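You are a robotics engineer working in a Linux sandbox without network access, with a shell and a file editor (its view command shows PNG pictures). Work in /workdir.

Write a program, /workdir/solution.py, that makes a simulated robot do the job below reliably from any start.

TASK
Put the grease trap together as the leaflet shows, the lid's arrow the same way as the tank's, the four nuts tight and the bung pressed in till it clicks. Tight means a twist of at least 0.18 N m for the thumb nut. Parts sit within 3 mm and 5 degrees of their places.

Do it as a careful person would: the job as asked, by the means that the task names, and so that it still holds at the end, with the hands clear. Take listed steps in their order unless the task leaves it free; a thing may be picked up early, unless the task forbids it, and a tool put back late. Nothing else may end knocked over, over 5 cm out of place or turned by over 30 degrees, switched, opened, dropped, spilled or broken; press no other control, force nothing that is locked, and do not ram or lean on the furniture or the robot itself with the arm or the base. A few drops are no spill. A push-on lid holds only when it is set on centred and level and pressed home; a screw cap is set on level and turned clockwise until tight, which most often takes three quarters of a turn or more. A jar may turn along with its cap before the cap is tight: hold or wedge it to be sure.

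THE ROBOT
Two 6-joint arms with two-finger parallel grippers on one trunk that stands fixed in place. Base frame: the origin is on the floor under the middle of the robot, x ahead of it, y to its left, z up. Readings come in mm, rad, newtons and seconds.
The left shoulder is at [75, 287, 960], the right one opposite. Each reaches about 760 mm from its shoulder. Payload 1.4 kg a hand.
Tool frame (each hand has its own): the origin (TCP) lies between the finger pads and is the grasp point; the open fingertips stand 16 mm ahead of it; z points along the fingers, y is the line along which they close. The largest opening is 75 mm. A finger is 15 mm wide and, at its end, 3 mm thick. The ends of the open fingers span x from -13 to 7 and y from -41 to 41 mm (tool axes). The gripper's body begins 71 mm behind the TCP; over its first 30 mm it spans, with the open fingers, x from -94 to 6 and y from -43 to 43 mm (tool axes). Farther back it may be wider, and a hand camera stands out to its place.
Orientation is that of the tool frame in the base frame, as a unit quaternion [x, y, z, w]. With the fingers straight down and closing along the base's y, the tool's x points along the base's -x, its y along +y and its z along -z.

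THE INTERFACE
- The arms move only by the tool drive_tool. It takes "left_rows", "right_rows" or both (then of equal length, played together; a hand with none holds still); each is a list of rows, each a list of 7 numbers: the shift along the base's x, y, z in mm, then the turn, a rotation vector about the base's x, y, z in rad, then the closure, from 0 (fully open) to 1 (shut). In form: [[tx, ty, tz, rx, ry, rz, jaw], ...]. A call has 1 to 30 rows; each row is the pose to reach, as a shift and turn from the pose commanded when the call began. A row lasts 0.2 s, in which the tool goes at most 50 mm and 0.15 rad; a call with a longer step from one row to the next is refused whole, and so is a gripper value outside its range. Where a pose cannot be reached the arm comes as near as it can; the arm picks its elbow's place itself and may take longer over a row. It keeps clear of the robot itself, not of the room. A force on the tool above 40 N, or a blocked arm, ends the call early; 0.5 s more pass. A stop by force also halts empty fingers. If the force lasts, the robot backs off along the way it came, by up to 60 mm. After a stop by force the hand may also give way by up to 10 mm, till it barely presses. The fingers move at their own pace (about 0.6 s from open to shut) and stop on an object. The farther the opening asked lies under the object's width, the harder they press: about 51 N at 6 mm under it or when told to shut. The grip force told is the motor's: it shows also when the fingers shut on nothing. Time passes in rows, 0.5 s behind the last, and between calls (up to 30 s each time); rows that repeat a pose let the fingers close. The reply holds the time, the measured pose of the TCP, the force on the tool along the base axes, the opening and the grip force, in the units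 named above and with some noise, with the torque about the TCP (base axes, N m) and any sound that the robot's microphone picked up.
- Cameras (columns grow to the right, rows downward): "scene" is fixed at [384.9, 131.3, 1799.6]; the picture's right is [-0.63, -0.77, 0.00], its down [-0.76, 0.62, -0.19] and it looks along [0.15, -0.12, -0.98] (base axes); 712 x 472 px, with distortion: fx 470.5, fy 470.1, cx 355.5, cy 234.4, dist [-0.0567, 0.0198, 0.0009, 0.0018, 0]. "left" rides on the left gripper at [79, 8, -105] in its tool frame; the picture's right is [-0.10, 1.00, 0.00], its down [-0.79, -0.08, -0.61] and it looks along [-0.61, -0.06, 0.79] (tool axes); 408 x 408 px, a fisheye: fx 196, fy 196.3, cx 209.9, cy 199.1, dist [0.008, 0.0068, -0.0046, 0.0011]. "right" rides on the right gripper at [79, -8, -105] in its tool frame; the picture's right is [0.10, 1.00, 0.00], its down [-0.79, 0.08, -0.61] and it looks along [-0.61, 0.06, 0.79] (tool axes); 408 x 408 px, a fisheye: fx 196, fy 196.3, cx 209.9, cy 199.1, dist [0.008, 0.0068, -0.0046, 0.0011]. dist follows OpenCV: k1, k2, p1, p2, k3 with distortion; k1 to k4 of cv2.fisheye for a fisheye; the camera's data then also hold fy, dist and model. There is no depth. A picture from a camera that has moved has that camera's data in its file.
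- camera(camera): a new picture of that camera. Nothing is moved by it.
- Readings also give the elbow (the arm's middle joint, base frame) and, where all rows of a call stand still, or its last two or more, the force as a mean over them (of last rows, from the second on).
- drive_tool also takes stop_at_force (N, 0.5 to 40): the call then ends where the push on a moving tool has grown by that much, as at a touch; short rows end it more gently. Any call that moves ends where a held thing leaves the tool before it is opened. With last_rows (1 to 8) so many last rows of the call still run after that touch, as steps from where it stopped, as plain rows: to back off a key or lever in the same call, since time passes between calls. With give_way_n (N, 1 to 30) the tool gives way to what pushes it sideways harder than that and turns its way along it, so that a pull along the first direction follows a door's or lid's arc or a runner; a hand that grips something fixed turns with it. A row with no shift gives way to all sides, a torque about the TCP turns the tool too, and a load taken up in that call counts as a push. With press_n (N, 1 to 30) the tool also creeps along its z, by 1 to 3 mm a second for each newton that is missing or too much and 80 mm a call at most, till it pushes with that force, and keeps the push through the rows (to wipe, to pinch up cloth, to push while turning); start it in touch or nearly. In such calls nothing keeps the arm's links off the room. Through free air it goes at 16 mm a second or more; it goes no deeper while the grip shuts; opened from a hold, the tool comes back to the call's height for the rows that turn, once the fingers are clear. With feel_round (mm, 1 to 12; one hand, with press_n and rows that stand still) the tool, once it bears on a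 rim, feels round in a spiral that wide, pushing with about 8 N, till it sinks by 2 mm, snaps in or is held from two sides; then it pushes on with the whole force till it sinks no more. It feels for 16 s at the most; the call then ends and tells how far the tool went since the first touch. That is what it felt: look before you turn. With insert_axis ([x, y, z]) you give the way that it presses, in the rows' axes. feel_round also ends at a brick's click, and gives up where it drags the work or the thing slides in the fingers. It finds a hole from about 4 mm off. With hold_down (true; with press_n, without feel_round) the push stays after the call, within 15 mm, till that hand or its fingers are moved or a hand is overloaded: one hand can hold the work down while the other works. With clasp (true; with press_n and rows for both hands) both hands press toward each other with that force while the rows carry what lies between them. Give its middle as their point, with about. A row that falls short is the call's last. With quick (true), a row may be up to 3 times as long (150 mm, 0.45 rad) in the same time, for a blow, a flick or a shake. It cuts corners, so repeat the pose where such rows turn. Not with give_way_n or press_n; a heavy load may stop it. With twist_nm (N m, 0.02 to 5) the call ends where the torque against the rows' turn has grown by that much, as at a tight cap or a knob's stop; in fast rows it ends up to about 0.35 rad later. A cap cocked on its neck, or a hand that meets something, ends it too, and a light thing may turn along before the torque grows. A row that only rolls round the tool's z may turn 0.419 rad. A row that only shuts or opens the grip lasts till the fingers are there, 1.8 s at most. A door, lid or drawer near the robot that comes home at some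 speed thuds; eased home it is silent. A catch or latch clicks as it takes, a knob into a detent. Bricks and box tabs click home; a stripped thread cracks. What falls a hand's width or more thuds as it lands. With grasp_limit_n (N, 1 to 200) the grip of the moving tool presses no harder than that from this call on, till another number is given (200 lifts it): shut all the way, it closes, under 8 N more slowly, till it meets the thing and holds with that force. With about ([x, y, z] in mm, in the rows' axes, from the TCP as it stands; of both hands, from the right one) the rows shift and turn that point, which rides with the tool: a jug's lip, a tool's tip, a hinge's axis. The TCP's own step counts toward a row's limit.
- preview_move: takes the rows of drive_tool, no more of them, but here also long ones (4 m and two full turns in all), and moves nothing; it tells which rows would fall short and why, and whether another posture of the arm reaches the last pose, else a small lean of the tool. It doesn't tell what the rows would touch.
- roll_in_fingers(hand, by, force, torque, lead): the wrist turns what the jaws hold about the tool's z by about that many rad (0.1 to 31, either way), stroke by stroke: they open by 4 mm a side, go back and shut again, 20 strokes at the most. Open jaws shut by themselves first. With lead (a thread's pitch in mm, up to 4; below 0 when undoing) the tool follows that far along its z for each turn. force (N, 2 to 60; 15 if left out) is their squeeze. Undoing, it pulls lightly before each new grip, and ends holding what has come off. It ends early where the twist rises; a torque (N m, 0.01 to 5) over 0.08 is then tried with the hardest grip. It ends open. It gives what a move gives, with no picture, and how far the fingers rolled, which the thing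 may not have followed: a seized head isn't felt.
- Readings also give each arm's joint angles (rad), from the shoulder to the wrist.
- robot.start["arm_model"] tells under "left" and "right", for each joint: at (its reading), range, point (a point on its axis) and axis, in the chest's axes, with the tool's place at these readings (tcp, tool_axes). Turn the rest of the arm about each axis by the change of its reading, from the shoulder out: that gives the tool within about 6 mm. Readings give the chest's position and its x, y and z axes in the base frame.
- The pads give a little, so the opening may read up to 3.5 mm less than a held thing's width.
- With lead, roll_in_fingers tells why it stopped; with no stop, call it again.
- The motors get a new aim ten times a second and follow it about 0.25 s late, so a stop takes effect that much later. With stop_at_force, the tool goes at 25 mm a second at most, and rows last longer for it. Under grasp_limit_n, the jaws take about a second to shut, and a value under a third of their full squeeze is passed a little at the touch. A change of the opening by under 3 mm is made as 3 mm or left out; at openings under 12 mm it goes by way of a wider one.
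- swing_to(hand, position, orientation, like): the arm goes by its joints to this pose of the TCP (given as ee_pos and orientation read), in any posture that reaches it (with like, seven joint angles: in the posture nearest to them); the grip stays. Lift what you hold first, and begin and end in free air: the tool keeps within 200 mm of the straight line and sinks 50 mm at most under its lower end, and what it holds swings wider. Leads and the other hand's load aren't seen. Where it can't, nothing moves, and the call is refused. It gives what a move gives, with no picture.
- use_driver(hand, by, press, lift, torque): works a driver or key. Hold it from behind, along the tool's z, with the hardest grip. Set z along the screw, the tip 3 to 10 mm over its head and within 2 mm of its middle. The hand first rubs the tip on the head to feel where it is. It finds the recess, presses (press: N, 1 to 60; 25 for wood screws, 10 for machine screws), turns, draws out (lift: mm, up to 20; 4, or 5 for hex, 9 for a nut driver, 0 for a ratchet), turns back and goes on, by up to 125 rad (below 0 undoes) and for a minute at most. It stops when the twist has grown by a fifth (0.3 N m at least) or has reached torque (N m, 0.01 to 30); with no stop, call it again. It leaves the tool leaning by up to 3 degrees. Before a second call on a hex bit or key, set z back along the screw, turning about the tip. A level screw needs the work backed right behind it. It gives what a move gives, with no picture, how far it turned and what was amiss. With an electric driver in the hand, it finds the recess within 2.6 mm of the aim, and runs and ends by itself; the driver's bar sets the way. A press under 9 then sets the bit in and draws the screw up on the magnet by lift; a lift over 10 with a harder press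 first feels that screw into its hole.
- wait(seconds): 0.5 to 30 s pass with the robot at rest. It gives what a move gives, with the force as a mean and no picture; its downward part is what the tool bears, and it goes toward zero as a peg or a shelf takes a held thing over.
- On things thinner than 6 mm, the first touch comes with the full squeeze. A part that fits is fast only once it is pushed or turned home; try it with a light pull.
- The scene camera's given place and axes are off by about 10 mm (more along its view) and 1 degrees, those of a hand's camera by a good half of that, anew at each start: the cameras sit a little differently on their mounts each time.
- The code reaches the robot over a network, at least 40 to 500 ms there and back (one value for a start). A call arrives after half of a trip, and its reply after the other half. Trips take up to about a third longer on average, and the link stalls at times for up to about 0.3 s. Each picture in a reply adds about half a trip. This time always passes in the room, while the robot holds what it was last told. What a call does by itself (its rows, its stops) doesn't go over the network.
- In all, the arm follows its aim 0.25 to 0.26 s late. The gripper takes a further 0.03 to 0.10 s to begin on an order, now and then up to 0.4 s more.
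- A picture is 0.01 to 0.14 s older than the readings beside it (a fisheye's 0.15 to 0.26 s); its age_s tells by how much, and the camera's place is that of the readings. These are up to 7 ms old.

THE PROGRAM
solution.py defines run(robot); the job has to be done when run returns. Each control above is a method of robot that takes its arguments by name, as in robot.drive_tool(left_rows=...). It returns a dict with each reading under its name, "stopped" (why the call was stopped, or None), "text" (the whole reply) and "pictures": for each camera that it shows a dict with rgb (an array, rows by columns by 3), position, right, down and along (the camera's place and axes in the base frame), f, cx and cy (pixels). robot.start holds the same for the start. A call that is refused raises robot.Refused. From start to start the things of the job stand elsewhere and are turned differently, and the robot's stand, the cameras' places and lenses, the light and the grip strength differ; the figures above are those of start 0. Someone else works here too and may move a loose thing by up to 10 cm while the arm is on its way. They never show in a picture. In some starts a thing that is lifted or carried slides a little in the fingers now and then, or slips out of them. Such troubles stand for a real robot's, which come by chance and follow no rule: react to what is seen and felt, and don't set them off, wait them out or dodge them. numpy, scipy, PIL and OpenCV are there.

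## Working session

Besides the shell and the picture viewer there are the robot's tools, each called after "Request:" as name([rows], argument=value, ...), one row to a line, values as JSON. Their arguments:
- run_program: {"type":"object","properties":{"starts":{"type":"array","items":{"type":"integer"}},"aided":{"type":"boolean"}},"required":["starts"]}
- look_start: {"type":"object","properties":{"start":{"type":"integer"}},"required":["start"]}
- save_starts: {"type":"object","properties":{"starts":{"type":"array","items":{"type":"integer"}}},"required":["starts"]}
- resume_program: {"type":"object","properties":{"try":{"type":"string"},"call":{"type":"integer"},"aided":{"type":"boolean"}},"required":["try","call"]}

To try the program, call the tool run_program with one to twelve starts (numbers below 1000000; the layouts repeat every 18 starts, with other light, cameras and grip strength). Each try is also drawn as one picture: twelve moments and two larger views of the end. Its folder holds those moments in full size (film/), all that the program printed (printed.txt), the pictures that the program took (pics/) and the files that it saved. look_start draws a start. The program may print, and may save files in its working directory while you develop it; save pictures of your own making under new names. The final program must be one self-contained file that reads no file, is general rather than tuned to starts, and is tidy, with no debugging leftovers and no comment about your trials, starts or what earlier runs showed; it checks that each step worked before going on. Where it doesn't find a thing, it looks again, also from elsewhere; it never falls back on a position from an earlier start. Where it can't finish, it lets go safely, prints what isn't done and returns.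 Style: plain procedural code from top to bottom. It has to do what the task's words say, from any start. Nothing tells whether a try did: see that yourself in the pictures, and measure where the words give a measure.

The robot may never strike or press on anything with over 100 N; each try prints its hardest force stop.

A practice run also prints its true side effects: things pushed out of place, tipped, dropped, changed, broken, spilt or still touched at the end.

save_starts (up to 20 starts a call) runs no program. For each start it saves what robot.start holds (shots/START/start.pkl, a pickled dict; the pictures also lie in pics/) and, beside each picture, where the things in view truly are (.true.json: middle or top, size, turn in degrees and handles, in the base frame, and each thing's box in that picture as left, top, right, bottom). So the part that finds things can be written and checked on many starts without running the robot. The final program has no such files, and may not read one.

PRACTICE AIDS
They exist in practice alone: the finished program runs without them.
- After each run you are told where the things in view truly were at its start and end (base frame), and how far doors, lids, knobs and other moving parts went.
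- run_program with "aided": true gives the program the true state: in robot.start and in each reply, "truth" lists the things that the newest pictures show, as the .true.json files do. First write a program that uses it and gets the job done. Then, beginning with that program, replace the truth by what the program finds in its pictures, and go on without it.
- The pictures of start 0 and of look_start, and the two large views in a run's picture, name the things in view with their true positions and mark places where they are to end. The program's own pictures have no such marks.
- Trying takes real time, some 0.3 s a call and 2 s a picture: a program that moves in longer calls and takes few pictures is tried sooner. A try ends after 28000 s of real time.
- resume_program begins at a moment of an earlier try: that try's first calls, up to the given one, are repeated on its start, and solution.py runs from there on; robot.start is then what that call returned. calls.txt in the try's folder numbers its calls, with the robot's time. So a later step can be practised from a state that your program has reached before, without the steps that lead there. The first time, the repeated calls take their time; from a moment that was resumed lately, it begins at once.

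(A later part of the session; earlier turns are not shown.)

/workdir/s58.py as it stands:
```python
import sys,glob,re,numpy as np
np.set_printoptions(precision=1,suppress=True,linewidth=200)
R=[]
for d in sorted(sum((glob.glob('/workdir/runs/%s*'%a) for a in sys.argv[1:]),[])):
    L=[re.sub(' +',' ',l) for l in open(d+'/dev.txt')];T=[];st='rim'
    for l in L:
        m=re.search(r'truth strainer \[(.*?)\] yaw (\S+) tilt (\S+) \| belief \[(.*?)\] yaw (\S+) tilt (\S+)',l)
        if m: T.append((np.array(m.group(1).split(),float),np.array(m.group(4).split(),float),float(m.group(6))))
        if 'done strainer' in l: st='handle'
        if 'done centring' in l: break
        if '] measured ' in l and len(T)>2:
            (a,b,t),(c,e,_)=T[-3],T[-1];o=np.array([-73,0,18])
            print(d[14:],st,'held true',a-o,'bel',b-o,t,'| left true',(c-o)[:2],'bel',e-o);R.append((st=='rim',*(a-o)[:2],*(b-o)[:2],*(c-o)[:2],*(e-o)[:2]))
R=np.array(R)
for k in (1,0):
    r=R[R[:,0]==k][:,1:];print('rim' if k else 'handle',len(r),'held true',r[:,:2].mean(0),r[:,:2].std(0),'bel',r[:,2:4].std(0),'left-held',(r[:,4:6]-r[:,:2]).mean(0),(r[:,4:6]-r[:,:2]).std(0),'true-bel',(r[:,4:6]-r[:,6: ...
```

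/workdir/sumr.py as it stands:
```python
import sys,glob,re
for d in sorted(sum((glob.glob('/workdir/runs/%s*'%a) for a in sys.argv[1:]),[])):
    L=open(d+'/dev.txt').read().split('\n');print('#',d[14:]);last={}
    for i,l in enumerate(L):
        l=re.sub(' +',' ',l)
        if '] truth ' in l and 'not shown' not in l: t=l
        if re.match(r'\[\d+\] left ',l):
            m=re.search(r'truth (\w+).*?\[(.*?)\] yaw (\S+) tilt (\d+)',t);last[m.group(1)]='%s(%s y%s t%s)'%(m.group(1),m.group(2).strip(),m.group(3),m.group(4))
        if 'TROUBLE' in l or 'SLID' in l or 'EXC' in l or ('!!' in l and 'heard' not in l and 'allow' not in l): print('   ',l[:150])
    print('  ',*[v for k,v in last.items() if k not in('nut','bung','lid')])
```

```bash
cd /workdir && cp -r src src_ctx13 && wc -l src/* && cat src/h_grip.py
```

```text
    72 src/a_math.py
   103 src/b_shapes.py
   164 src/c_vision.py
   213 src/d_things.py
   242 src/e_filter.py
   232 src/f_motion.py
   202 src/g_survey.py
   480 src/h_grip.py
   455 src/i_steps.py
  2163 total


# ---------------------------------------------------------------- taking and leaving

ALL_ROUND, BOTH_WAYS = np.arange(0, 360, 15) * DEG, (0, np.pi)
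PAD = np.array([2., 0, 10])  # the middle of the pads' ends, in the tool's frame
HARDEST = 200
# For each thing: the opening to take it, the openings that hold it, the opening to leave it, its height above the pads.
JAWS = {"strainer": (72, (48, 60), 63, 26), "pipe": (44, (23, 30), 35, 26), "lid": (34, (12, 18), 34, 30),
        "bung": (36, (13, 19), 30, 25), **{name: (26, (1.2, 4.6), 14, 36) for name in SLOT_X},
        **{nut: (42, (23.5, 30), 42, 25) for nut in NUTS}}
JAWS_ON_HANDLE = (30, (8, 15), 24, 26)  # the strainer, taken by its handle


def grip_at(point, tilt, bearing=0.):
    """The tool's pose that has the pads' ends at a point, fingers tilted toward the bearing."""
    return pose(point, tool_axes(bearing, tilt)) @ pose(-PAD)


def grip_above(height, tilt, bearing=0.):
    """The grip on an upright round thing that keeps the fingertips just above a height."""
    return grip_at((0, 0, height + 4.8 * np.cos(tilt) + 5.4 * np.sin(tilt)), tilt, bearing)


def backed(tool, height):
    """The tool drawn up and back, in the upright plane between its fingers."""
    ahead = unit(np.cross(tool[:3, 1], UP))
    return pose(height * (UP - ahead * np.clip(ahead @ tool[:3, 2], -.5, .5))) @ tool


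def hand_room(tool, opening, scene):
    """How near the hand comes to the things of a scene; the parts that its camera cannot watch need more room."""
    fingers = fingers_at(opening)
    unseen = distance(apply(tool, np.vstack([BODY_POINTS, fingers[fingers[:, 0] < -45]])), scene)
    return min(distance(apply(tool, fingers), scene), unseen - 3, unseen / 2.5)


def room_from_above(tool, opening, scene):
    return min(hand_room(M, opening, scene) for M in (tool, backed(tool, 15), backed(tool, 36), raised(tool, 30)))


def ease(hand, tool, opening, scene, rise):
    """How well the hand gets to a pose from above; negative if it hardly does."""
    reach = min(reach_margin(hand, tool), reach_margin(hand, raised(tool, rise)) + 3)
    if reach < -10:
        return reach - 100
    room, q = room_from_above(tool, opening, scene), true_joints(hand, tool)[0]
    return (.35 * min(reach, 22) + 3 * min(reach - 6, 0) + 4 * min(room - 4, 0) + .15 * min(room, 20)
            - 2 * abs(q[4] - np.pi / 2) - abs(q[5])
            - 15 * sum(np.linalg.norm(between(tool, M) * (1, 1, 1, 60, 60, 60)) < 14 for M in S.blocked))


def opening_for(name):
    return S.jaws[name][2 if S.parent[name] == "tank" and name != "lid" else 0]


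def stop_short(name, tool, scene):
    """How far above its place a thing must be left to slide on, for the hand to keep clear of the tank."""
    heights = range(0, 40, 2) if name in ("strainer", *SLOT_X) else [0]
    return next((h for h in heights if hand_room(raised(tool, h), S.jaws[name][2], scene) > 2), heights[-1])


def leaving_ease(hand, name, tool, scene, rise):
    short = stop_short(name, tool, scene) if reach_margin(hand, tool) > -10 else 0
    return ease(hand, raised(tool, short), S.jaws[name][2], scene, rise - short) - .5 * short


def stand(name):
    """The pose of a thing if it stood quite upright."""
    return pose(where(name)[:3, 3], rot_z(heading(where(name)[:3, 0])))


def alike_turns(name):
    """The turns about its upright axis after which a thing is as before."""
    return [pose(R=rot_z(turn)) for turn in ((0,) if name == "lid" else ALL_ROUND if name in ROUND else BOTH_WAYS)]


def choose_grip(name, styles, goal, rise):
    """Picks the hand and the style of grip that suit both where the thing is and where it is to go.

    Gives the score, the hand, and the tool's pose on the thing for taking and for leaving.
    A plate may be taken with the little lean that its rack allows."""
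    scene, start, end = obstacles(name), stand(name), where("tank") @ goal
    leans = (0, -2.5, 2.5) if name in SLOT_X and S.parent[name] == "board" else (0,)
    options = []
    for hand in HANDS:
        for style, cost in styles:
            grips = [turn @ style for turn in alike_turns(name)]
            leave, k = max((leaving_ease(hand, name, end @ grip, scene, rise), k) for k, grip in enumerate(grips))
            takes = [(pose(R=rot_y(lean * DEG)) @ grip, 1.5 * abs(lean)) for lean in leans for grip in grips]
            options += [(ease(hand, start @ grip, opening_for(name), scene, 20) - extra + leave - cost, hand, grip, grips[k])
                        for grip, extra in takes]
    plan = max(options, key=lambda option: option[0])
    log("plan", name, float(plan[0]), plan[1], "lean %.1f" % (plan[2][2, 1] / DEG), apply(plan[2], PAD), np.arccos(-plan[3][2, 2]) / DEG, "take reach/room", round(reach_margin(plan[1], start @ plan[2])), round(hand_room(start @ plan[2], opening_for(name), scene), 1), "short", stop_short(name, end @ plan[3], scene), "leave reach/room", [round(reach_margin(plan[1], raised(end @ plan[3], h))) for h in (0, rise)], round(hand_room(end @ plan[3], S.jaws[name][2], scene), 1))  #dev
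    return plan


def park(hand):
    bearing = .5 * SIDE[hand]
    travel(hand, pose(shoulder(hand) + rot_z(bearing) @ (250, 0, 60), tool_axes(bearing, 0)))


def use(hand):
    """Takes the other hand out of the way and lets this one get its bearings."""
    other = HANDS[hand == "left"]
    if S.working != hand and (S.working or np.linalg.norm((where(other)[:3, 3] - where("tank")[:3, 3])[:2]) < 520):
        park(other)
    S.working = hand
    if hand not in S.oriented:
        for k, spot in enumerate([(-40 * SIDE[hand], -130, 290), (40, -60, 240)]):
            spot = apply(where("tank"), spot)
            tool = pose(spot, tool_axes(heading(spot - shoulder(hand)) - .5 * k * SIDE[hand], 25 * DEG))
            travel(hand, leaned_into_reach(hand, tool), FULL_OPENING)
            picture = snapshot(hand)
            see_kit(picture)
            for name in ("board", *BOARD_PLACE):
                see(picture, name, least=.62)
            see_fingers(picture)
            find(picture, "tank")
        S.oriented.append(hand)


def in_fingers(hand, name):
    return S.jaw[hand] > .99 and S.jaws[name][1][0] < S.opening[hand] < S.jaws[name][1][1]


def holds_well(hand, name):
    """Whether the carried thing still lies in the fingers so that it can be brought to its place."""
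    goal, rise = S.errand
    shift = np.linalg.norm(between(S.grip, inverse(local_pose(name))) * (1, 1, 1, 57, 57, 57))
    planned, now = (leaving_ease(hand, name, tool, obstacles(name), rise)
                    for tool in (where("tank") @ goal @ S.grip, tool_for(name, goal)))
    log("  holds", float(shift), float(planned), float(now))  #dev
    return shift < 4 or shift < 13 and now > planned - 12


def see_load(picture):
    """Checks that the carried thing lies in the fingers as before, and notes it if it has slid down or swung."""
    hand, before, change = picture["camera"], S.cov.copy(), None
    name = held_by(hand)
    still, pads = try_fit(picture, name)[0], inverse(local_pose(name)) @ pose(PAD)
    if name in SLOT_X and still and still["match"] < .68:
        hanging = [raised(where(name) @ pads @ pose(R=rot_y(angle * DEG)) @ inverse(pads), -12) for angle in range(-36, 37, 12)]
        if best_guess(picture, name, hand, hanging, (4, 6, 6, 4 * DEG, 3 * DEG, 2 * DEG), .66, still["score"] + 15):
            raise Trouble(f"the {name} hangs loosely in the fingers")
    lever, shift = np.hypot(*pads[:2, 3]), .7 if name in SLOT_X else 2
    slide = (0, 0, min(7, SHAPES[name]["edges"][:, 2].max() / 5), 0, 0, 0)
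    swing = (shift, .1, shift, .1 * DEG, (2.5 + lever / 15) * DEG, .1 * DEG)
    top = still["score"] if still else 0
    for sigma, frame, doubt in ((slide, np.eye(4), 3), (swing, pads, 10)):
        loosen(name, sigma, frame)
        fit, seen, H = try_fit(picture, name)
        log("  load", name, *["(%d %.2f %.1f %s)" % (f["count"], f["match"], f["score"], between(seen, f["pose"]) * (1, 1, 1, 57, 57, 57)) for f in (still, fit) if f])  #dev
        if fit and fit["match"] > .6 and fit["score"] - doubt > top:
            step = between(seen, fit["pose"])
            if step[2] < -1.5 or sigma is swing and np.linalg.norm(step * (1, 1, 1, 60, 60, 60)) > 2:
                top, change = fit["score"] - doubt, (S.cov.copy(), fit, seen, H)
    S.cov = change[0] if change else before
    if change:
        log("  SLID", between(change[2], change[1]["pose"]) * (1, 1, 1, 57, 57, 57))  #dev
        absorb(hand, name, *change[1:])
        if not holds_well(hand, name):
            raise Trouble(f"the {name} has shifted in the fingers")


def watch(hand, *names, load=True):
    """Looks at the tank, which a touch may have shifted, at the named things, and at what the hand carries."""
    loosen("tank", (.4, .4, 0, 0, 0, .1 * DEG))
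    found = look(hand, "tank", *names)
    name = held_by(hand)
    if name and not in_fingers(hand, name):
        raise Trouble(f"the {name} has left the fingers")
    if name and load:
        see_load(S.picture)
    tell(name) if name else 0  #dev
    return found


def check_arrow(picture):
    """The lid's outline fits both ways round; its label tells which way the arrow points."""
    turned = pose(R=rot_z(np.pi))
    fits = [try_fit(picture, "lid", label)[0] for label in (LID_LABEL, placed(turned, LID_LABEL))]
    if all(fits) and fits[1]["match"] > fits[0]["match"] + .5:
        put("lid", S.parent["lid"], where("lid") @ turned)
        raise Trouble("the lid lies the other way round")


def confirm(hand, name):
    """Makes sure that a thing is where it is thought to be, before the hand closes in on it."""
    for camera in (hand, "scene"):
        picture = snapshot(camera)
        see_kit(picture)
        if name != "tank":
            see(picture, "tank", least=GOOD_MATCH)
        before = where(name)
        found = find(picture, name)
        if found is False:
            seek(hand, name)
            raise Trouble(f"the {name} was not where it was thought to be")
        if np.linalg.norm(between(before, where(name)) * (1, 1, 1, 0, 0, 60 * (name not in ROUND))) > 20:
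            raise Trouble(f"the {name} has moved")
        if name == "lid":
            check_arrow(picture)
        if found:
            return


def close_in(hand, name, grip, opening, hover):
    """Brings the open fingers round a thing, to a tool pose given in its frame."""
    use(hand)
    loosen(name, (1, 1, 0, 0, 2 * DEG * (name in SLOT_X), .5 * DEG))
    travel(hand, leaned_into_reach(hand, raised(backed(stand(name) @ grip, hover), 30)), opening)
    confirm(hand, name)
    move(hand, backed(stand(name) @ grip, hover), 10)
    confirm(hand, name)
    settle(hand, backed(stand(name) @ grip, hover), 1.5, 4)
    tell(name) if name != "tank" else 0  #dev
    move(hand, stand(name) @ grip, 8)
    get_round(hand, name, grip)


def get_round(hand, name, grip):
    """Corrects by sight the pose of the open fingers round a thing."""
    for _ in range(3):
        look(hand, "board", *sorted({"tank", name}, key=lambda other: other == name))
        log("closing in", between(stand(name) @ grip, where(hand)) * (1, 1, 1, 57, 57, 57), *rd(hand))  #dev
        if (np.array(miss(hand, stand(name) @ grip, PAD)) < (1.2, 1.8, .018)).all():
            break
        settle(hand, stand(name) @ grip, 1, 1.5, .015, PAD)
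    log("closed in", between(stand(name) @ grip, where(hand)) * (1, 1, 1, 57, 57, 57))  #dev
    if max(miss(hand, stand(name) @ grip, PAD)) > 6:
        S.blocked.append(stand(name) @ grip)
        raise Trouble(f"the fingers do not get round the {name}")


def lift_out(hand, name):
    """Lifts the thing just gripped straight up, pulling a little harder while it sticks."""
    start, foot = where(hand), where(name)[2, 3]
    for pull in (0, 1.5, 3, 5):
        drive(hand, pressing(hand, line(where(hand), raised(start, 26), 5), pull * UP, where(name)[:3, 3]))
        log("lifted", float(pull), where(name)[2, 3] - foot, between(raised(start, 26), where(hand)) * (1, 1, 1, 57, 57, 57), *rd(hand))  #dev
        if where(name)[2, 3] > foot + 20:
            return True
    return False


def grasp(hand, name, grip, leave):
    """Shuts the fingers on a thing, notes how it lies between them and lifts it a little."""
    lies, support, place = inverse(where(hand)) @ stand(name) @ grip, S.parent[name], where(name)
    set_jaws(hand, 0, HARDEST)
    log("shut", *rd(hand))  #dev
    if not in_fingers(hand, name):
        raise Trouble(f"the {name} is not in the fingers")
    lies = pose(lies[:3, 3] * (1, 0, 1), rot_y(turn_vector(lies[:3, :3])[1]))
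    put(name, hand, where(hand) @ lies @ inverse(leave), np.zeros(6))
    loosen(name, (.7, .3, .7, .5 * DEG, .7 * DEG, .5 * DEG), leave @ pose(PAD))
    S.grip = leave
    if not lift_out(hand, name) or not in_fingers(hand, name):
        put(name, support, place)
        raise Trouble(f"the {name} does not come up")


def grip_anew(hand, name):
    """Stands a plate that has shifted on an end of the tank's flange, lowest corner first, and grips it afresh."""
    ends = [pose((x, 0, FLANGE_TOP)) for x in (-115, 115)]
    end = max(ends, key=lambda end: reach_margin(hand, where("tank") @ end @ S.grip))
    slant = S.grip @ local_pose(name)
    corner = min(np.array([(0, -60.8, 0), (0, 60.8, 0)]), key=lambda corner: apply(slant, corner)[2])
    place = end @ pose(corner, rot_x(turn_vector(slant[:3, :3])[0])) @ pose(-corner)
    carry(hand, name, raised(place, 30))
    loosen(name, (2, 2, 2, DEG, 2 * DEG, DEG))
    line_up(hand, name, raised(place, 14), 1.5, .02, name, load=False)
    guide(hand, name, [place])
    watch(hand, load=False)
    x, y, _ = apply(inverse(where("tank")) @ where(name), corner) - corner
    put(name, "tank", where("tank") @ pose((x, y, FLANGE_TOP)), (1.5, 8, .3, .2 * DEG, 1.5 * DEG, 1.5 * DEG))
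    poses = line(where(hand), where(name) @ S.grip, 4) + [where(name) @ S.grip] * 4
    try:
        drive(hand, pressing(hand, poses, -4 * UP, apply(poses[-1], PAD)), grasp_limit_n=2)
        drive(hand, [wanted_joints(hand, where(hand))] * 4, [1, 1, closure(12), closure(12)])
        tell(name)  #dev
        get_round(hand, name, S.grip)
    finally:
        grasp(hand, name, S.grip, S.grip)


def set_back(hand, name):
    """Sets the carried thing down on the board."""
    scene = obstacles(name)
    places = [inverse(where("tank")) @ where("board") @ SPARE_PLACE[name] @ turn for turn in alike_turns(name)]
    place = max(places, key=lambda place: ease(hand, tool_for(name, place), S.jaws[name][0], scene, 25))
    travel(hand, leaned_into_reach(hand, tool_for(name, raised(place, 28))))
    look(hand, "board", "tank")
    for height in (8, -3):
        move(hand, leaned_into_reach(hand, tool_for(name, raised(place, height))), 5)
    put(name, "board", on_ground(where(name)[:3, 3], heading(where(name)[:3, 0])), (3, 3, .3, .005, .005, .03))
    let_go(hand, S.jaws[name][0], 40)


def rake_out(name):
    """Sweeps a small thing out from under the tank's flange with the shut fingers, leaned away from the wall."""
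    spot = apply(inverse(where("tank")), where(name)[:3, 3])
    inward = pose(R=where("tank")[:3, :3] @ rot_z(heading(np.clip(spot[:2], -WALL, WALL) - spot[:2])))
    scene, options = obstacles(name), []
    for hand, side, turn, tilt, lean, depth in product(HANDS, (1, -1), (60, 75, 90, 105), (-5, 10, 25, 40),
                                                       (25, 30, 35, 40), (10, 13, 17, 22)):
        axes = rot_z(side * turn * DEG) @ rot_x(-side * lean * DEG) @ tool_axes(0, tilt * DEG)
        flank = rot_z((turn - 90) * DEG)[:, 0]
        behind = np.array([depth, 3 + 22 * flank[1], 15])
        points = [(depth - 35, -28, 50), (depth, -28, 15), behind, behind - (depth + 30) * flank]
        path = [inward @ pose(np.multiply(p, (1, side, 1)), axes) @ pose(-PAD) for p in points]
        poses = [pose(where(name)[:3, 3]) @ M for M in path]
        reach = min(reach_margin(hand, M) for M in poses)
        if reach > -4:
            room = min(hand_room(M, 0, scene) for M in poses)
            options.append((min(reach, 20) / 4 + 6 * min(room - 3.5, 0) + depth - .2 * lean, hand, path))
            options[-1] += ((side, turn, tilt, lean, depth, round(reach), round(room, 1)),)  #dev
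    if not options:
        raise Trouble(f"no hand gets behind the {name}")
    log("rake", spot, *[(round(o[0], 1), o[1], o[3]) for o in sorted(options, key=lambda option: -option[0])[:2]])  #dev
    options = [o[:3] for o in options]  #dev
    _, hand, path = max(options, key=lambda option: option[0])
    use(hand)
    travel(hand, pose(where(name)[:3, 3]) @ path[0], 0)
    confirm(hand, name)
    move(hand, pose(where(name)[:3, 3]) @ path[1], 7)
    for _ in range(2):
        look(hand, "board", "tank", name)
        settle(hand, pose(where(name)[:3, 3]) @ path[1], 1, 1.5, .02, PAD)
    poses = [pose(where(name)[:3, 3]) @ M for M in path]
    tell(name)  #dev
    drive(hand, commands_along(hand, way_through(poses[1:], 5)))
    put(name, "board", on_ground(apply(where(hand), PAD) + 21 * unit((poses[3] - poses[2])[:3, 3]), 0), (4, 4, .3, .005, .005, .03))
    move(hand, leaned_into_reach(hand, raised(where(hand), 35)), 7)
    find(snapshot(hand), name)
    tell(name)  #dev


def take(name, styles, goal, rise):
    """Picks a thing up and tells with which hand.  One that is held already gets a new grip if it needs one."""
    hand, S.errand = S.parent[name], (goal, rise)
    if hand in HANDS:
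        if S.setbacks % 2 and holds_well(hand, name):
            return hand
        if name in SLOT_X:
            grip_anew(hand, name)
            return hand
        set_back(hand, name)
    score, hand, grip, leave = choose_grip(name, styles, goal, rise)
    if hand not in S.oriented:
        use(hand)
        score, hand, grip, leave = choose_grip(name, styles, goal, rise)
    if name in ("bung", *NUTS) and S.parent[name] == "board":
        if room_from_above(stand(name) @ grip, opening_for(name), obstacles("trunk", "board", "bung", *NUTS)) < 2:
            rake_out(name)
            raise Trouble(f"the {name} stood too near the tank")
    if score < -100:
        raise Trouble(f"no hand reaches both the {name} and its place")
    close_in(hand, name, grip, opening_for(name), S.jaws[name][3])
    checkpoint("round " + name)  #dev
    support = S.parent[name]
    grasp(hand, name, grip, leave)
    if support == "board":
        move(hand, leaned_into_reach(hand, backed(where(hand), 12)), 7)
        look(hand, "board", name)
        see_load(S.picture)
    tell(name)  #dev
    checkpoint("took " + name)  #dev
    return hand


def tool_for(name, place):
    """The tool's pose that has the carried thing at a place in the tank's frame."""
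    return where("tank") @ place @ inverse(local_pose(name))


def off(name, place):
    """How far a thing is from a place in the tank's frame: level, in height, and in tilt."""
    gap = between(where("tank") @ place, where(name))
    return np.hypot(gap[0], gap[1]), gap[2], np.hypot(gap[3], gap[4])


def carry(hand, name, place):
    """Carries the thing to a place in the tank's frame and makes sure that the tank is still there."""
    travel(hand, leaned_into_reach(hand, tool_for(name, place)))
    confirm(hand, "tank")


def line_up(hand, name, place, level, angle, *names, load=True):
    """Lowers the carried thing to a place and corrects it by sight."""
    watch(hand, *names, load=load)
    guide(hand, name, [place], 7)
    for _ in range(4):
        watch(hand, *names, load=load)
        aim, point = tool_for(name, place), local_pose(name)[:3, 3]
        if (np.array(miss(hand, aim, point)) <= (1.2 * level, 3.5, 1.2 * angle)).all():
            break
        settle(hand, aim, level, 3, angle, point)


def guide(hand, name, places, step=5, spot=(0, 0, 0), push=(0, 0, 0)):
    """Leads the carried thing through places, with a push (N) at a spot of it; places and push in the tank's frame."""
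    poses = way_through([where(hand)] + [tool_for(name, place) for place in places], step) or [where(hand)]
    spots = [apply(tool @ local_pose(name), spot) for tool in poses]
    drive(hand, pressing(hand, poses, where("tank")[:3, :3] @ push, spots))


def pressing(hand, poses, forces, spots):
    """Joint commands that follow the poses and push at a spot with a force (N); one of each for all poses, or for each."""
    forces, spots = (np.broadcast_to(v, (len(poses), 3)) for v in (forces, spots))
    return [q + arm_jacobian(hand, q, spot)[:3].T @ force / 1000 / STIFFNESS
            for q, force, spot in zip(commands_along(hand, poses), forces, spots)]


def jiggle(hand, name, place, spot, force, size, turn=0., rows=28, push=(0, 0, 0)):
    """Presses a spot of the carried thing down and rubs it to and fro about its place, to find a hole or a slot."""
    tool, at = tool_for(name, place), apply(where("tank") @ place, spot)
    t = np.arange(1, rows + 1)
    fade = np.minimum(1, (rows - t) / 3)
    angle = heading(where("tank")[:3, 0]) + (RANDOM.uniform(0, 7) + .27 * t) * (name not in SLOT_X)
    shifts = np.c_[np.cos(angle), np.sin(angle), 0 * t] * (size * fade * np.sin(t * np.pi / 4))[:, None]
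    poses = [pose(at + shift, rot_z(yaw)) @ pose(-at) @ tool for shift, yaw in zip(shifts, turn * fade * np.sin(.6 * t))]
    ways = unit(np.diff(shifts, axis=0, prepend=0))
    drive(hand, pressing(hand, poses, force * (.3 * ways - UP) + where("tank")[:3, :3] @ push, at + shifts))


def let_go(hand, opening, rise):
    """Eases off whatever push there is, opens the fingers and draws the hand up."""
    tool = where(hand)
    drive(hand, [wanted_joints(hand, tool)] * 3, [S.jaw[hand], closure(opening), closure(opening)])
    move(hand, leaned_into_reach(hand, raised(tool, rise)), 7)


def leave_thing(hand, name, rise=35):
    """Lets go of the thing in or on the tank."""
    put(name, "tank", where(name), (.8, .8, 1.2, .7 * DEG, .7 * DEG, .7 * DEG))
    let_go(hand, S.jaws[name][2], rise)


def seated(hand, name, goal, level=2.5, height=4.5):
    """Looks whether a thing that was let go sits in its place."""
    found = watch(hand, name)[name]
    tell(name)  #dev
    log("left", found, np.array(off(name, goal)) * (1, 1, 57))  #dev
    return found is not False and (np.array(off(name, goal)) < (level, height, 4 * DEG)).all()


def check_seat(hand, name, goal, **tolerance):
    if not seated(hand, name, goal, **tolerance):
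        raise Trouble(f"the {name} does not sit in its place")


def check_inside(hand, name, goal, sigma, **tolerance):
    """Looks into the tank from one side of a thing and, if that leaves doubt, from the other."""
    for shift in (-30, 100):
        put(name, "tank", where("tank") @ goal, sigma)
        spot = apply(where("tank"), (goal[0, 3] + shift * SIDE[hand], -30, 200))
        travel(hand, leaned_into_reach(hand, pose(spot, tool_axes(heading(spot - shoulder(hand)), 20 * DEG))))
        if seated(hand, name, goal, **tolerance):
            return
    raise Trouble(f"the {name} does not sit in its place")


def recover():
    """After a step went wrong, trusts the bearings less and brings the working hand into a safe state."""
    hand = S.working
    if hand is None:
        return
    S.cov[SLOTS[hand, "offset"], SLOTS[hand, "offset"]] += .003 ** 2 * np.eye(6)
    loosen("tank", (1.5, 1.5, 0, 0, 0, .4 * DEG))
    name = held_by(hand)
    if name and not in_fingers(hand, name):
        last = where(name)
        put(name, "board", on_ground(last[:3, 3], heading(last[:3, 0])))
        let_go(hand, max(S.jaws[name][2], 20), 50)
        seek(hand, name)
    elif name:
        move(hand, leaned_into_reach(hand, raised(where(hand), 20)), 7)
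    else:
        let_go(hand, S.opening[hand] + 12 * (S.jaw[hand] > .99), 50)
```

```bash
cd /workdir && python3 sumr.py 060 | head -80; python3 s57.py 060; python3 s58.py 060
```

```text
# 060_start177
    [34] SLID [ 0.2 0.5 -6.1 0.3 -0. 0.1]
    [39] SLID [ 0.3 -0.3 -7.7 -0. -0.1 0. ]
    [39] TROUBLE screen the screen has shifted in the fingers
    [56] !! stopped in row 6 (left hand): the held thing left the tool; the commanded pose is now the measured one
    [56] TROUBLE screen the left arm was stopped: stopped in row 6 (left hand): the held thing left the tool; the commanded pose is now the measured one
    [88] TROUBLE screen the fingers do not get round the screen
    [114] TROUBLE screen the fingers do not get round the screen
    [138] TROUBLE screen the screen is not in the fingers
    [161] TROUBLE screen the screen is not in the fingers
    [182] TROUBLE screen the screen is not in the fingers
    [182] EXC Traceback (most recent call last):
  
# 060_start178
    [100] SLID [-0.1 -0.9 -4.8 -0.9 -0.2 0.4]
    [249] TROUBLE far left nut the nut 4 has moved
    [678] TROUBLE near left nut the nut does not find its stud
    [703] TROUBLE near left nut the nut does not find its stud
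   screen(-35.4 -0.4 18. y1.00 t0) baffle(10. -0.9 18. y1.00 t0) weir(55.2 0.1 18. y0.00 t0) strainer(-73.6 -1. 18. y180.00 t0) pipe(84.2 0.9 18. y-31.00 t0)
# 060_start179
   screen(-34.8 -1.7 18. y0.00 t0) baffle(10.6 0.2 18. y0.00 t0) weir(55.2 -0.1 18. y0.00 t0) strainer(-72.9 0.3 18. y181.00 t0) pipe(84.3 0.5 18. y-14.00 t0)
# 060_start180
    [171] SLID [-0.4 -0.3 -2.4 0.1 0.3 0.3]
   screen(-35.9 -1.2 18. y0.00 t0) baffle(10. -0.9 18. y0.00 t0) weir(53.9 -0.3 18. y0.00 t0) strainer(-73. 2. 18. y0.00 t0) pipe(83.7 1. 18. y-31.00 t0)
# 060_start181
   screen(-34.6 -1.3 18. y0.00 t0) baffle(10.6 -0.5 18. y0.00 t0) weir(55.2 -0.5 18. y0.00 t0) strainer(-72.9 0.8 18. y180.00 t0) pipe(83.5 0. 18. y-15.00 t0)
# 060_start182
    [26] SLID [ 0.2 0.4 -1.6 0.1 -0. -0. ]
   screen(-34.8 -1.1 18. y0.00 t0) baffle(9.9 -0.7 18. y0.00 t0) weir(55.2 -1. 18. y0.00 t0) strainer(-73. 0.1 18. y180.00 t0) pipe(84.3 -0.9 18. y-16.00 t0)
# 060_start185
    [180] SLID [ 4.2 -0. -4.5 0.3 -2.7 0.3]
    [274] !! stopped in row 10 (left hand): the held thing left the tool; the commanded pose is now the measured one
    [274] TROUBLE lid the left arm was stopped: stopped in row 10 (left hand): the held thing left the tool; the commanded pose is now the measured one
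   screen(-35.7 -0.2 18. y0.00 t0) baffle(9. -0.7 18. y0.00 t0) weir(54.1 0.7 18. y0.00 t0) strainer(-72.7 -2.2 18. y0.00 t0) pipe(83.5 0.1 18. y-31.00 t0)
# 060_start186
    [228] TROUBLE centring the strainer the strainer stands aside of its place
    [265] TROUBLE centring the strainer the strainer stands aside of its place
   screen(-35.2 0.1 18. y0.00 t0) baffle(9.2 -0.4 18. y0.00 t0) weir(55.1 0.8 18. y0.00 t0) strainer(-74.2 1.2 18. y0.00 t0) pipe(83.9 0.3 18. y-49.00 t0)
# 060_start187
    [25] SLID [ -0. -1.2 -18.1 -0.7 0.1 -0.1]
    [25] TROUBLE screen the screen has shifted in the fingers
    [49] !! stopped in row 3 (left hand): the held thing left the tool; the commanded pose is now the measured one
    [49] TROUBLE screen the left arm was stopped: stopped in row 3 (left hand): the held thing left the tool; the commanded pose is now the measured one
    [61] TROUBLE screen the screen was not where it was thought to be
    [74] TROUBLE screen the screen is not in the fingers
    [88] TROUBLE screen the screen is not in the fingers
    [98] TROUBLE screen the screen was not where it was thought to be
    [116] TROUBLE screen the screen is not in the fingers
    [116] EXC Traceback (most recent call last):
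  
# 060_start188
   screen(-34.7 -0.9 18. y0.00 t0) baffle(10. -0.5 18. y1.00 t0) weir(55.2 2. 18. y0.00 t0) strainer(-72.3 -0.7 18. y181.00 t0) pipe(83.7 0.2 18. y-30.00 t0)
# 060_start191
    [205] TROUBLE centring the strainer the strainer stands aside of its place
   screen(-35.1 -1.2 18. y0.00 t0) baffle(10. -0.5 18. y0.00 t0) weir(55.1 0.1 18. y0.00 t0) strainer(-74.2 -2.1 18. y0.00 t0) pipe(84.1 0.6 18. y106.00 t0)
# 060_start194
    [68] SLID [-0.1 -0.7 -5.4 -0.1 0.2 0.2]
    [239] SLID [ 0.4 0. -2.6 0.1 -0.5 -0.1]
   screen(-35.6 0.7 18. y1.00 t0) baffle(10. 0. 18. y1.00 t0) weir(55. 0.1 18. y0.00 t0) strainer(-74.2 0.4 18. y181.00 t0) pipe(83.6 0.4 18. y30.00 t0)
060_start178 nut 3 tilt 10 1971(74/75):0.05 2046(74/75):0.03 2121(75/75):0.03 2191(70/75):0.35 2211(20/28):0.52 last 0.41
060_start178 nut 2 tilt 40 1967(75/75):0.03 2042(75/75):0.04 2116(74/75):0.02 2190(74/72):0.29 2205(15/32):0.50 last 0.50
060_start178 nut 1 tilt 10 1957(140/136):0.00 2032(74/75):0.02 2107(75/75):0.00 2180(73/75):0.27 2193(13/28):0.41 last 0.45
060_start178 nut 4 tilt 10 1988(74/75):0.05 2063(75/75):0.02 2138(75/72):0.01 2196(58/75):0.45 2205(9/32):0.54 last 0.49
060_start179 nut 4 tilt 10 1962(142/136):-0.02 2037(74/75):-0.00 2112(75/75):0.02 2185(73/75):0.25 2202(17/28):0.41 last 0.36
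060_start179 nut 3 tilt 40 1960(140/136):-0.02 2098(138/140):0.01 2172(74/75):0.11 2224(52/75):0.28 2224(0/28):0.28 last 0.20
060_start179 nut 2 tilt 10 1960(140/136):-0.01 2034(74/75):0.01 2110(76/75):0.01 2177(67/75):0.16 2188(11/28):0.31 last 0.26
060_start179 nut 1 tilt 10 1990(75/75):0.00 2064(73/75):0.02 2140(76/72):0.04 2202(62/75):0.53 2203(1/32):0.22 last 0.28
060_start180 nut 1 tilt 40 1993(80/82):0.02 2068(75/72):0.08 2143(75/75):-0.01 2199(56/75):0.44 2210(11/28):0.58 last 0.50
060_start180 nut 4 tilt 40 1994(80/82):-0.02 2072(78/79):-0.02 2148(76/75):-0.02 2205(57/72):0.59 2206(1/32):0.26 last 0.38
060_start180 nut 3 tilt 10 1956(75/75):-0.01 2030(74/75):-0.00 2105(75/75):0.01 2178(72/75):0.19 2189(11/28):0.30 last 0.52
060_start180 nut 2 tilt 20 1993(73/75):0.04 2067(74/75):0.10 2143(76/72):-0.00 2204(61/75):0.53 2206(2/32):0.39 last 0.40
060_start181 nut 4 tilt 10 2095(141/140):-0.01 2179(84/140):0.08 2185(6/140):0.09 2210(25/75):0.34 2210(0/28):0.38 last 0.36
060_start181 nut 3 tilt 40 1891(134/133):-0.00 2027(136/136):-0.01 2161(134/133):0.03 2209(48/75):0.28 2210(1/28):0.31 last 0.36
060_start181 nut 2 tilt 10 2234(1/28):0.14 2234(0/32):0.14 2234(0/28):0.12 2235(1/28):0.13 2235(0/32):0.15 last 0.19
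060_start181 nut 1 tilt 10 1968(75/75):0.02 2043(74/75):-0.00 2119(76/75):-0.01 2184(65/75):0.24 2194(10/28):0.41 last 0.19
060_start182 nut 3 tilt 10 1961(140/136):0.01 2035(73/75):0.03 2111(76/75):0.02 2183(72/75):0.28 2195(12/28):0.41 last 0.21
060_start182 nut 4 tilt 40 1923(122/118):0.00 2043(119/122):-0.01 2162(119/118):0.09 2203(41/75):0.39 2203(0/28):0.24 last 0.25
060_start182 nut 2 tilt 10 1960(141/136):0.03 2100(140/140):-0.02 2173(73/75):0.13 2209(36/75):0.18 2210(1/28):0.46 last 0.49
060_start182 nut 1 tilt 10 1973(74/75):0.00 2048(74/75):0.04 2122(74/75):-0.00 2191(69/75):0.28 2204(13/28):0.31 last 0.30
060_start185 nut 4 tilt 40 1978(90/90):0.03 2069(91/90):0.04 2158(89/90):0.06 2205(47/75):0.40 2206(1/28):0.42 last 0.49
060_start185 nut 1 tilt 40 2030(75/75):-0.02 2105(75/75):0.02 2178(73/72):0.09 2206(28/75):0.27 2207(1/32):0.44 last 0.44
060_start185 nut 3 tilt 10 1978(75/75):0.02 2053(75/75):0.02 2127(74/75):-0.02 2198(71/75):0.48 2206(8/28):0.47 last 0.46
060_start185 nut 2 tilt 10 1993(74/75):0.03 2068(75/72):0.02 2143(75/75):0.00 2208(65/75):0.58 2210(2/28):0.18 last 0.28
060_start186 nut 4 tilt 40 2041(74/75):0.02 2117(76/75):-0.01 2189(72/72):0.13 2223(33/75):0.22 2224(1/32):0.57 last 0.56
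060_start186 nut 3 tilt 40 2011(75/75):0.01 2085(74/72):-0.01 2160(75/75):0.06 2210(50/75):0.38 2225(15/28):0.33 last 0.41
060_start186 nut 2 tilt 10 1967(76/75):0.01 2041(74/75):0.00 2115(74/75):0.01 2188(72/75):0.31 2198(10/28):0.43 last 0.24
060_start186 nut 1 tilt 30 1976(73/75):0.02 2051(75/75):0.03 2127(76/75):0.00 2190(63/75):0.28 2203(13/28):0.41 last 0.22
060_start188 nut 4 tilt 20 1954(140/136):-0.02 2094(140/140):0.00 2168(74/75):0.13 2208(40/75):0.46 2209(1/28):0.22 last 0.16
060_start188 nut 3 tilt 40 1981(90/90):0.01 2071(90/90):0.05 2161(90/90):0.05 2207(46/75):0.44 2210(3/28):0.47 last 0.39
060_start188 nut 2 tilt 10 2022(76/75):0.02 2096(74/75):0.02 2170(74/75):0.13 2210(40/75):0.15 2210(0/28):0.45 last 0.50
060_start188 nut 1 tilt 10 1957(140/136):0.01 2031(73/75):0.03 2106(75/75):0.00 2179(73/75):0.20 2193(14/28):0.38 last 0.54
060_start191 nut 4 tilt 20 2017(68/75):-0.00 2090(73/75):0.06 2165(75/75):0.11 2203(38/75):0.44 2204(1/28):0.23 last 0.20
060_start191 nut 1 tilt 20 1951(140/136):-0.02 2090(139/140):0.00 2165(75/75):0.09 2203(38/75):0.43 2204(1/28):0.31 last 0.29
060_start191 nut 3 tilt 10 1956(138/136):-0.02 2030(74/75):-0.01 2105(75/75):0.00 2179(74/75):0.22 2194(15/28):0.42 last 0.39
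060_start191 nut 2 tilt 10 1967(74/75):-0.00 2042(75/75):0.01 2116(74/75):-0.02 2189(73/75):0.33 2208(19/28):0.53 last 0.44
060_start194 nut 4 tilt 10 1957(140/136):0.02 2096(139/140):-0.01 2170(74/75):0.13 2206(36/75):0.15 2207(1/28):0.40 last 0.43
060_start194 nut 3 tilt 40 1987(104/104):-0.02 2092(105/104):-0.01 2166(74/75):0.05 2207(41/75):0.46 2208(1/28):0.29 last 0.29
060_start194 nut 2 tilt 10 1952(139/136):0.02 2027(74/75):0.03 2101(74/75):0.04 2175(74/75):0.19 2188(13/28):0.31 last 0.35
060_start194 nut 1 tilt 10 2027(74/75):-0.01 2101(74/75):0.05 2176(75/75):0.05 2222(46/75):0.30 2223(1/28):0.43 last 0.41
060_start178 rim held true [-0.6 -1.  23. ] bel [-0.7 -0.1 23.3] 0.2 | left true [-0.6 -1. ] bel [ 0.2 -0.2 -0.1]
060_start179 rim held true [ 0.  -1.1 25. ] bel [-0.3  0.8 25.8] 0.1 | left true [ 0.6 -3.3] bel [-0.5 -2.4  0.1]
060_start179 handle held true [0.1 0.3 2. ] bel [0.2 0.5 1.3] 0.3 | left true [0.1 0.3] bel [-0.6  0.5  0.1]
060_start180 rim held true [-0.5 -1.  27. ] bel [ 0.4  0.2 25.3] 0.1 | left true [-4.5 -0.2] bel [-3.3 -0.3  0. ]
060_start180 handle held true [-0.2  1.   3. ] bel [0.1 0.4 2.4] 0.5 | left true [0. 2.] bel [0.2 1.4 0. ]
060_start181 rim held true [-0.5 -1.3 21. ] bel [-0.1 -0.2 21.1] 0.6 | left true [-0.5 -4.1] bel [-1.1 -2.9  0. ]
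060_start181 handle held true [-0.6  0.1  4. ] bel [-0.2  0.6  3.5] 0.1 | left true [0.1 0.8] bel [0.1 0.7 0.1]
060_start182 rim held true [-0.9 -1.9 23. ] bel [-0.8 -0.5 23.2] 0.3 | left true [-1.6 -2.6] bel [-1.6 -2.5  0. ]
060_start182 handle held true [0.  0.1 4. ] bel [ 0.1 -0.1  3.2] 0.2 | left true [0.  0.1] bel [-0.8 -0.4  0.2]
060_start185 rim held true [-0.9 -2.9 25. ] bel [ 0.3 -0.7 23.7] 0.2 | left true [ 0.3 -2.2] bel [ 0.5 -0.2 -0.1]
060_start186 rim held true [-1.9  2.5 28. ] bel [-0.7  3.4 29.2] 1.1 | left true [ 1.2 -1.5] bel [ 1.7 -1.3  0. ]
060_start186 handle held true [-3.1  1.8  2. ] bel [-0.7  0.7  2.7] 0.5 | left true [-3.1  1.8] bel [-2.   1.3 -0.1]
060_start186 handle held true [-0.9  2.2  3. ] bel [0.  1.5 3.4] 0.4 | left true [-2.7 -0.4] bel [-2.8 -1.4  0.1]
060_start186 handle held true [-0.2  1.   2. ] bel [0.7 0.6 1.5] 0.5 | left true [-1.2  1.2] bel [-0.6  1.5 -0.1]
060_start188 rim held true [ 0.  -1.4 25. ] bel [-0.2 -0.2 25.8] 0.1 | left true [ 0.1 -2.8] bel [-0.2 -1.7 -0.1]
060_start188 handle held true [ 0.7 -0.7  1. ] bel [ 0.2 -0.   0.7] 0.0 | left true [ 0.7 -0.7] bel [ 0.7 -0.2  0. ]
060_start191 rim held true [ 1.9 -0.3 25. ] bel [ 2.2  0.1 26.5] 0.4 | left true [-2.3 -4.1] bel [-2.1 -2.7  0. ]
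060_start191 handle held true [ 0.8 -1.2  0. ] bel [-0.4 -1.5 14.9] 0.1 | left true [ 0.8 -1.2] bel [ 0.5 -1.   0. ]
060_start191 handle held true [-0.2 -1.2  3. ] bel [-0.5 -0.1  3.2] 0.1 | left true [-1.2 -2.1] bel [ 0.2 -0.9 -0.1]
060_start194 rim held true [-0.8 -1.8 24. ] bel [-0.2  0.1 24.6] 0.2 | left true [-0.8 -1.8] bel [-0.8 -0.6  0.1]
060_start194 handle held true [-1.2  0.4  4. ] bel [-0.8  0.5  4.4] 0.3 | left true [-1.2  0.4] bel [-1.2  0.9  0.1]
rim 10 held true [-0.4 -1. ] [0.9 1.3] bel [0.8 1.1] left-held [-0.4 -1.3] [2.1 1.7] true-bel [-0.1 -0.9] [0.6 0.6]
handle 11 held true [-0.4  0.3] [1.  1.1] bel [0.4 0.7] left-held [-0.3 -0.1] [0.7 0.9] true-bel [-0.1 -0. ] [0.6 0.6]
```

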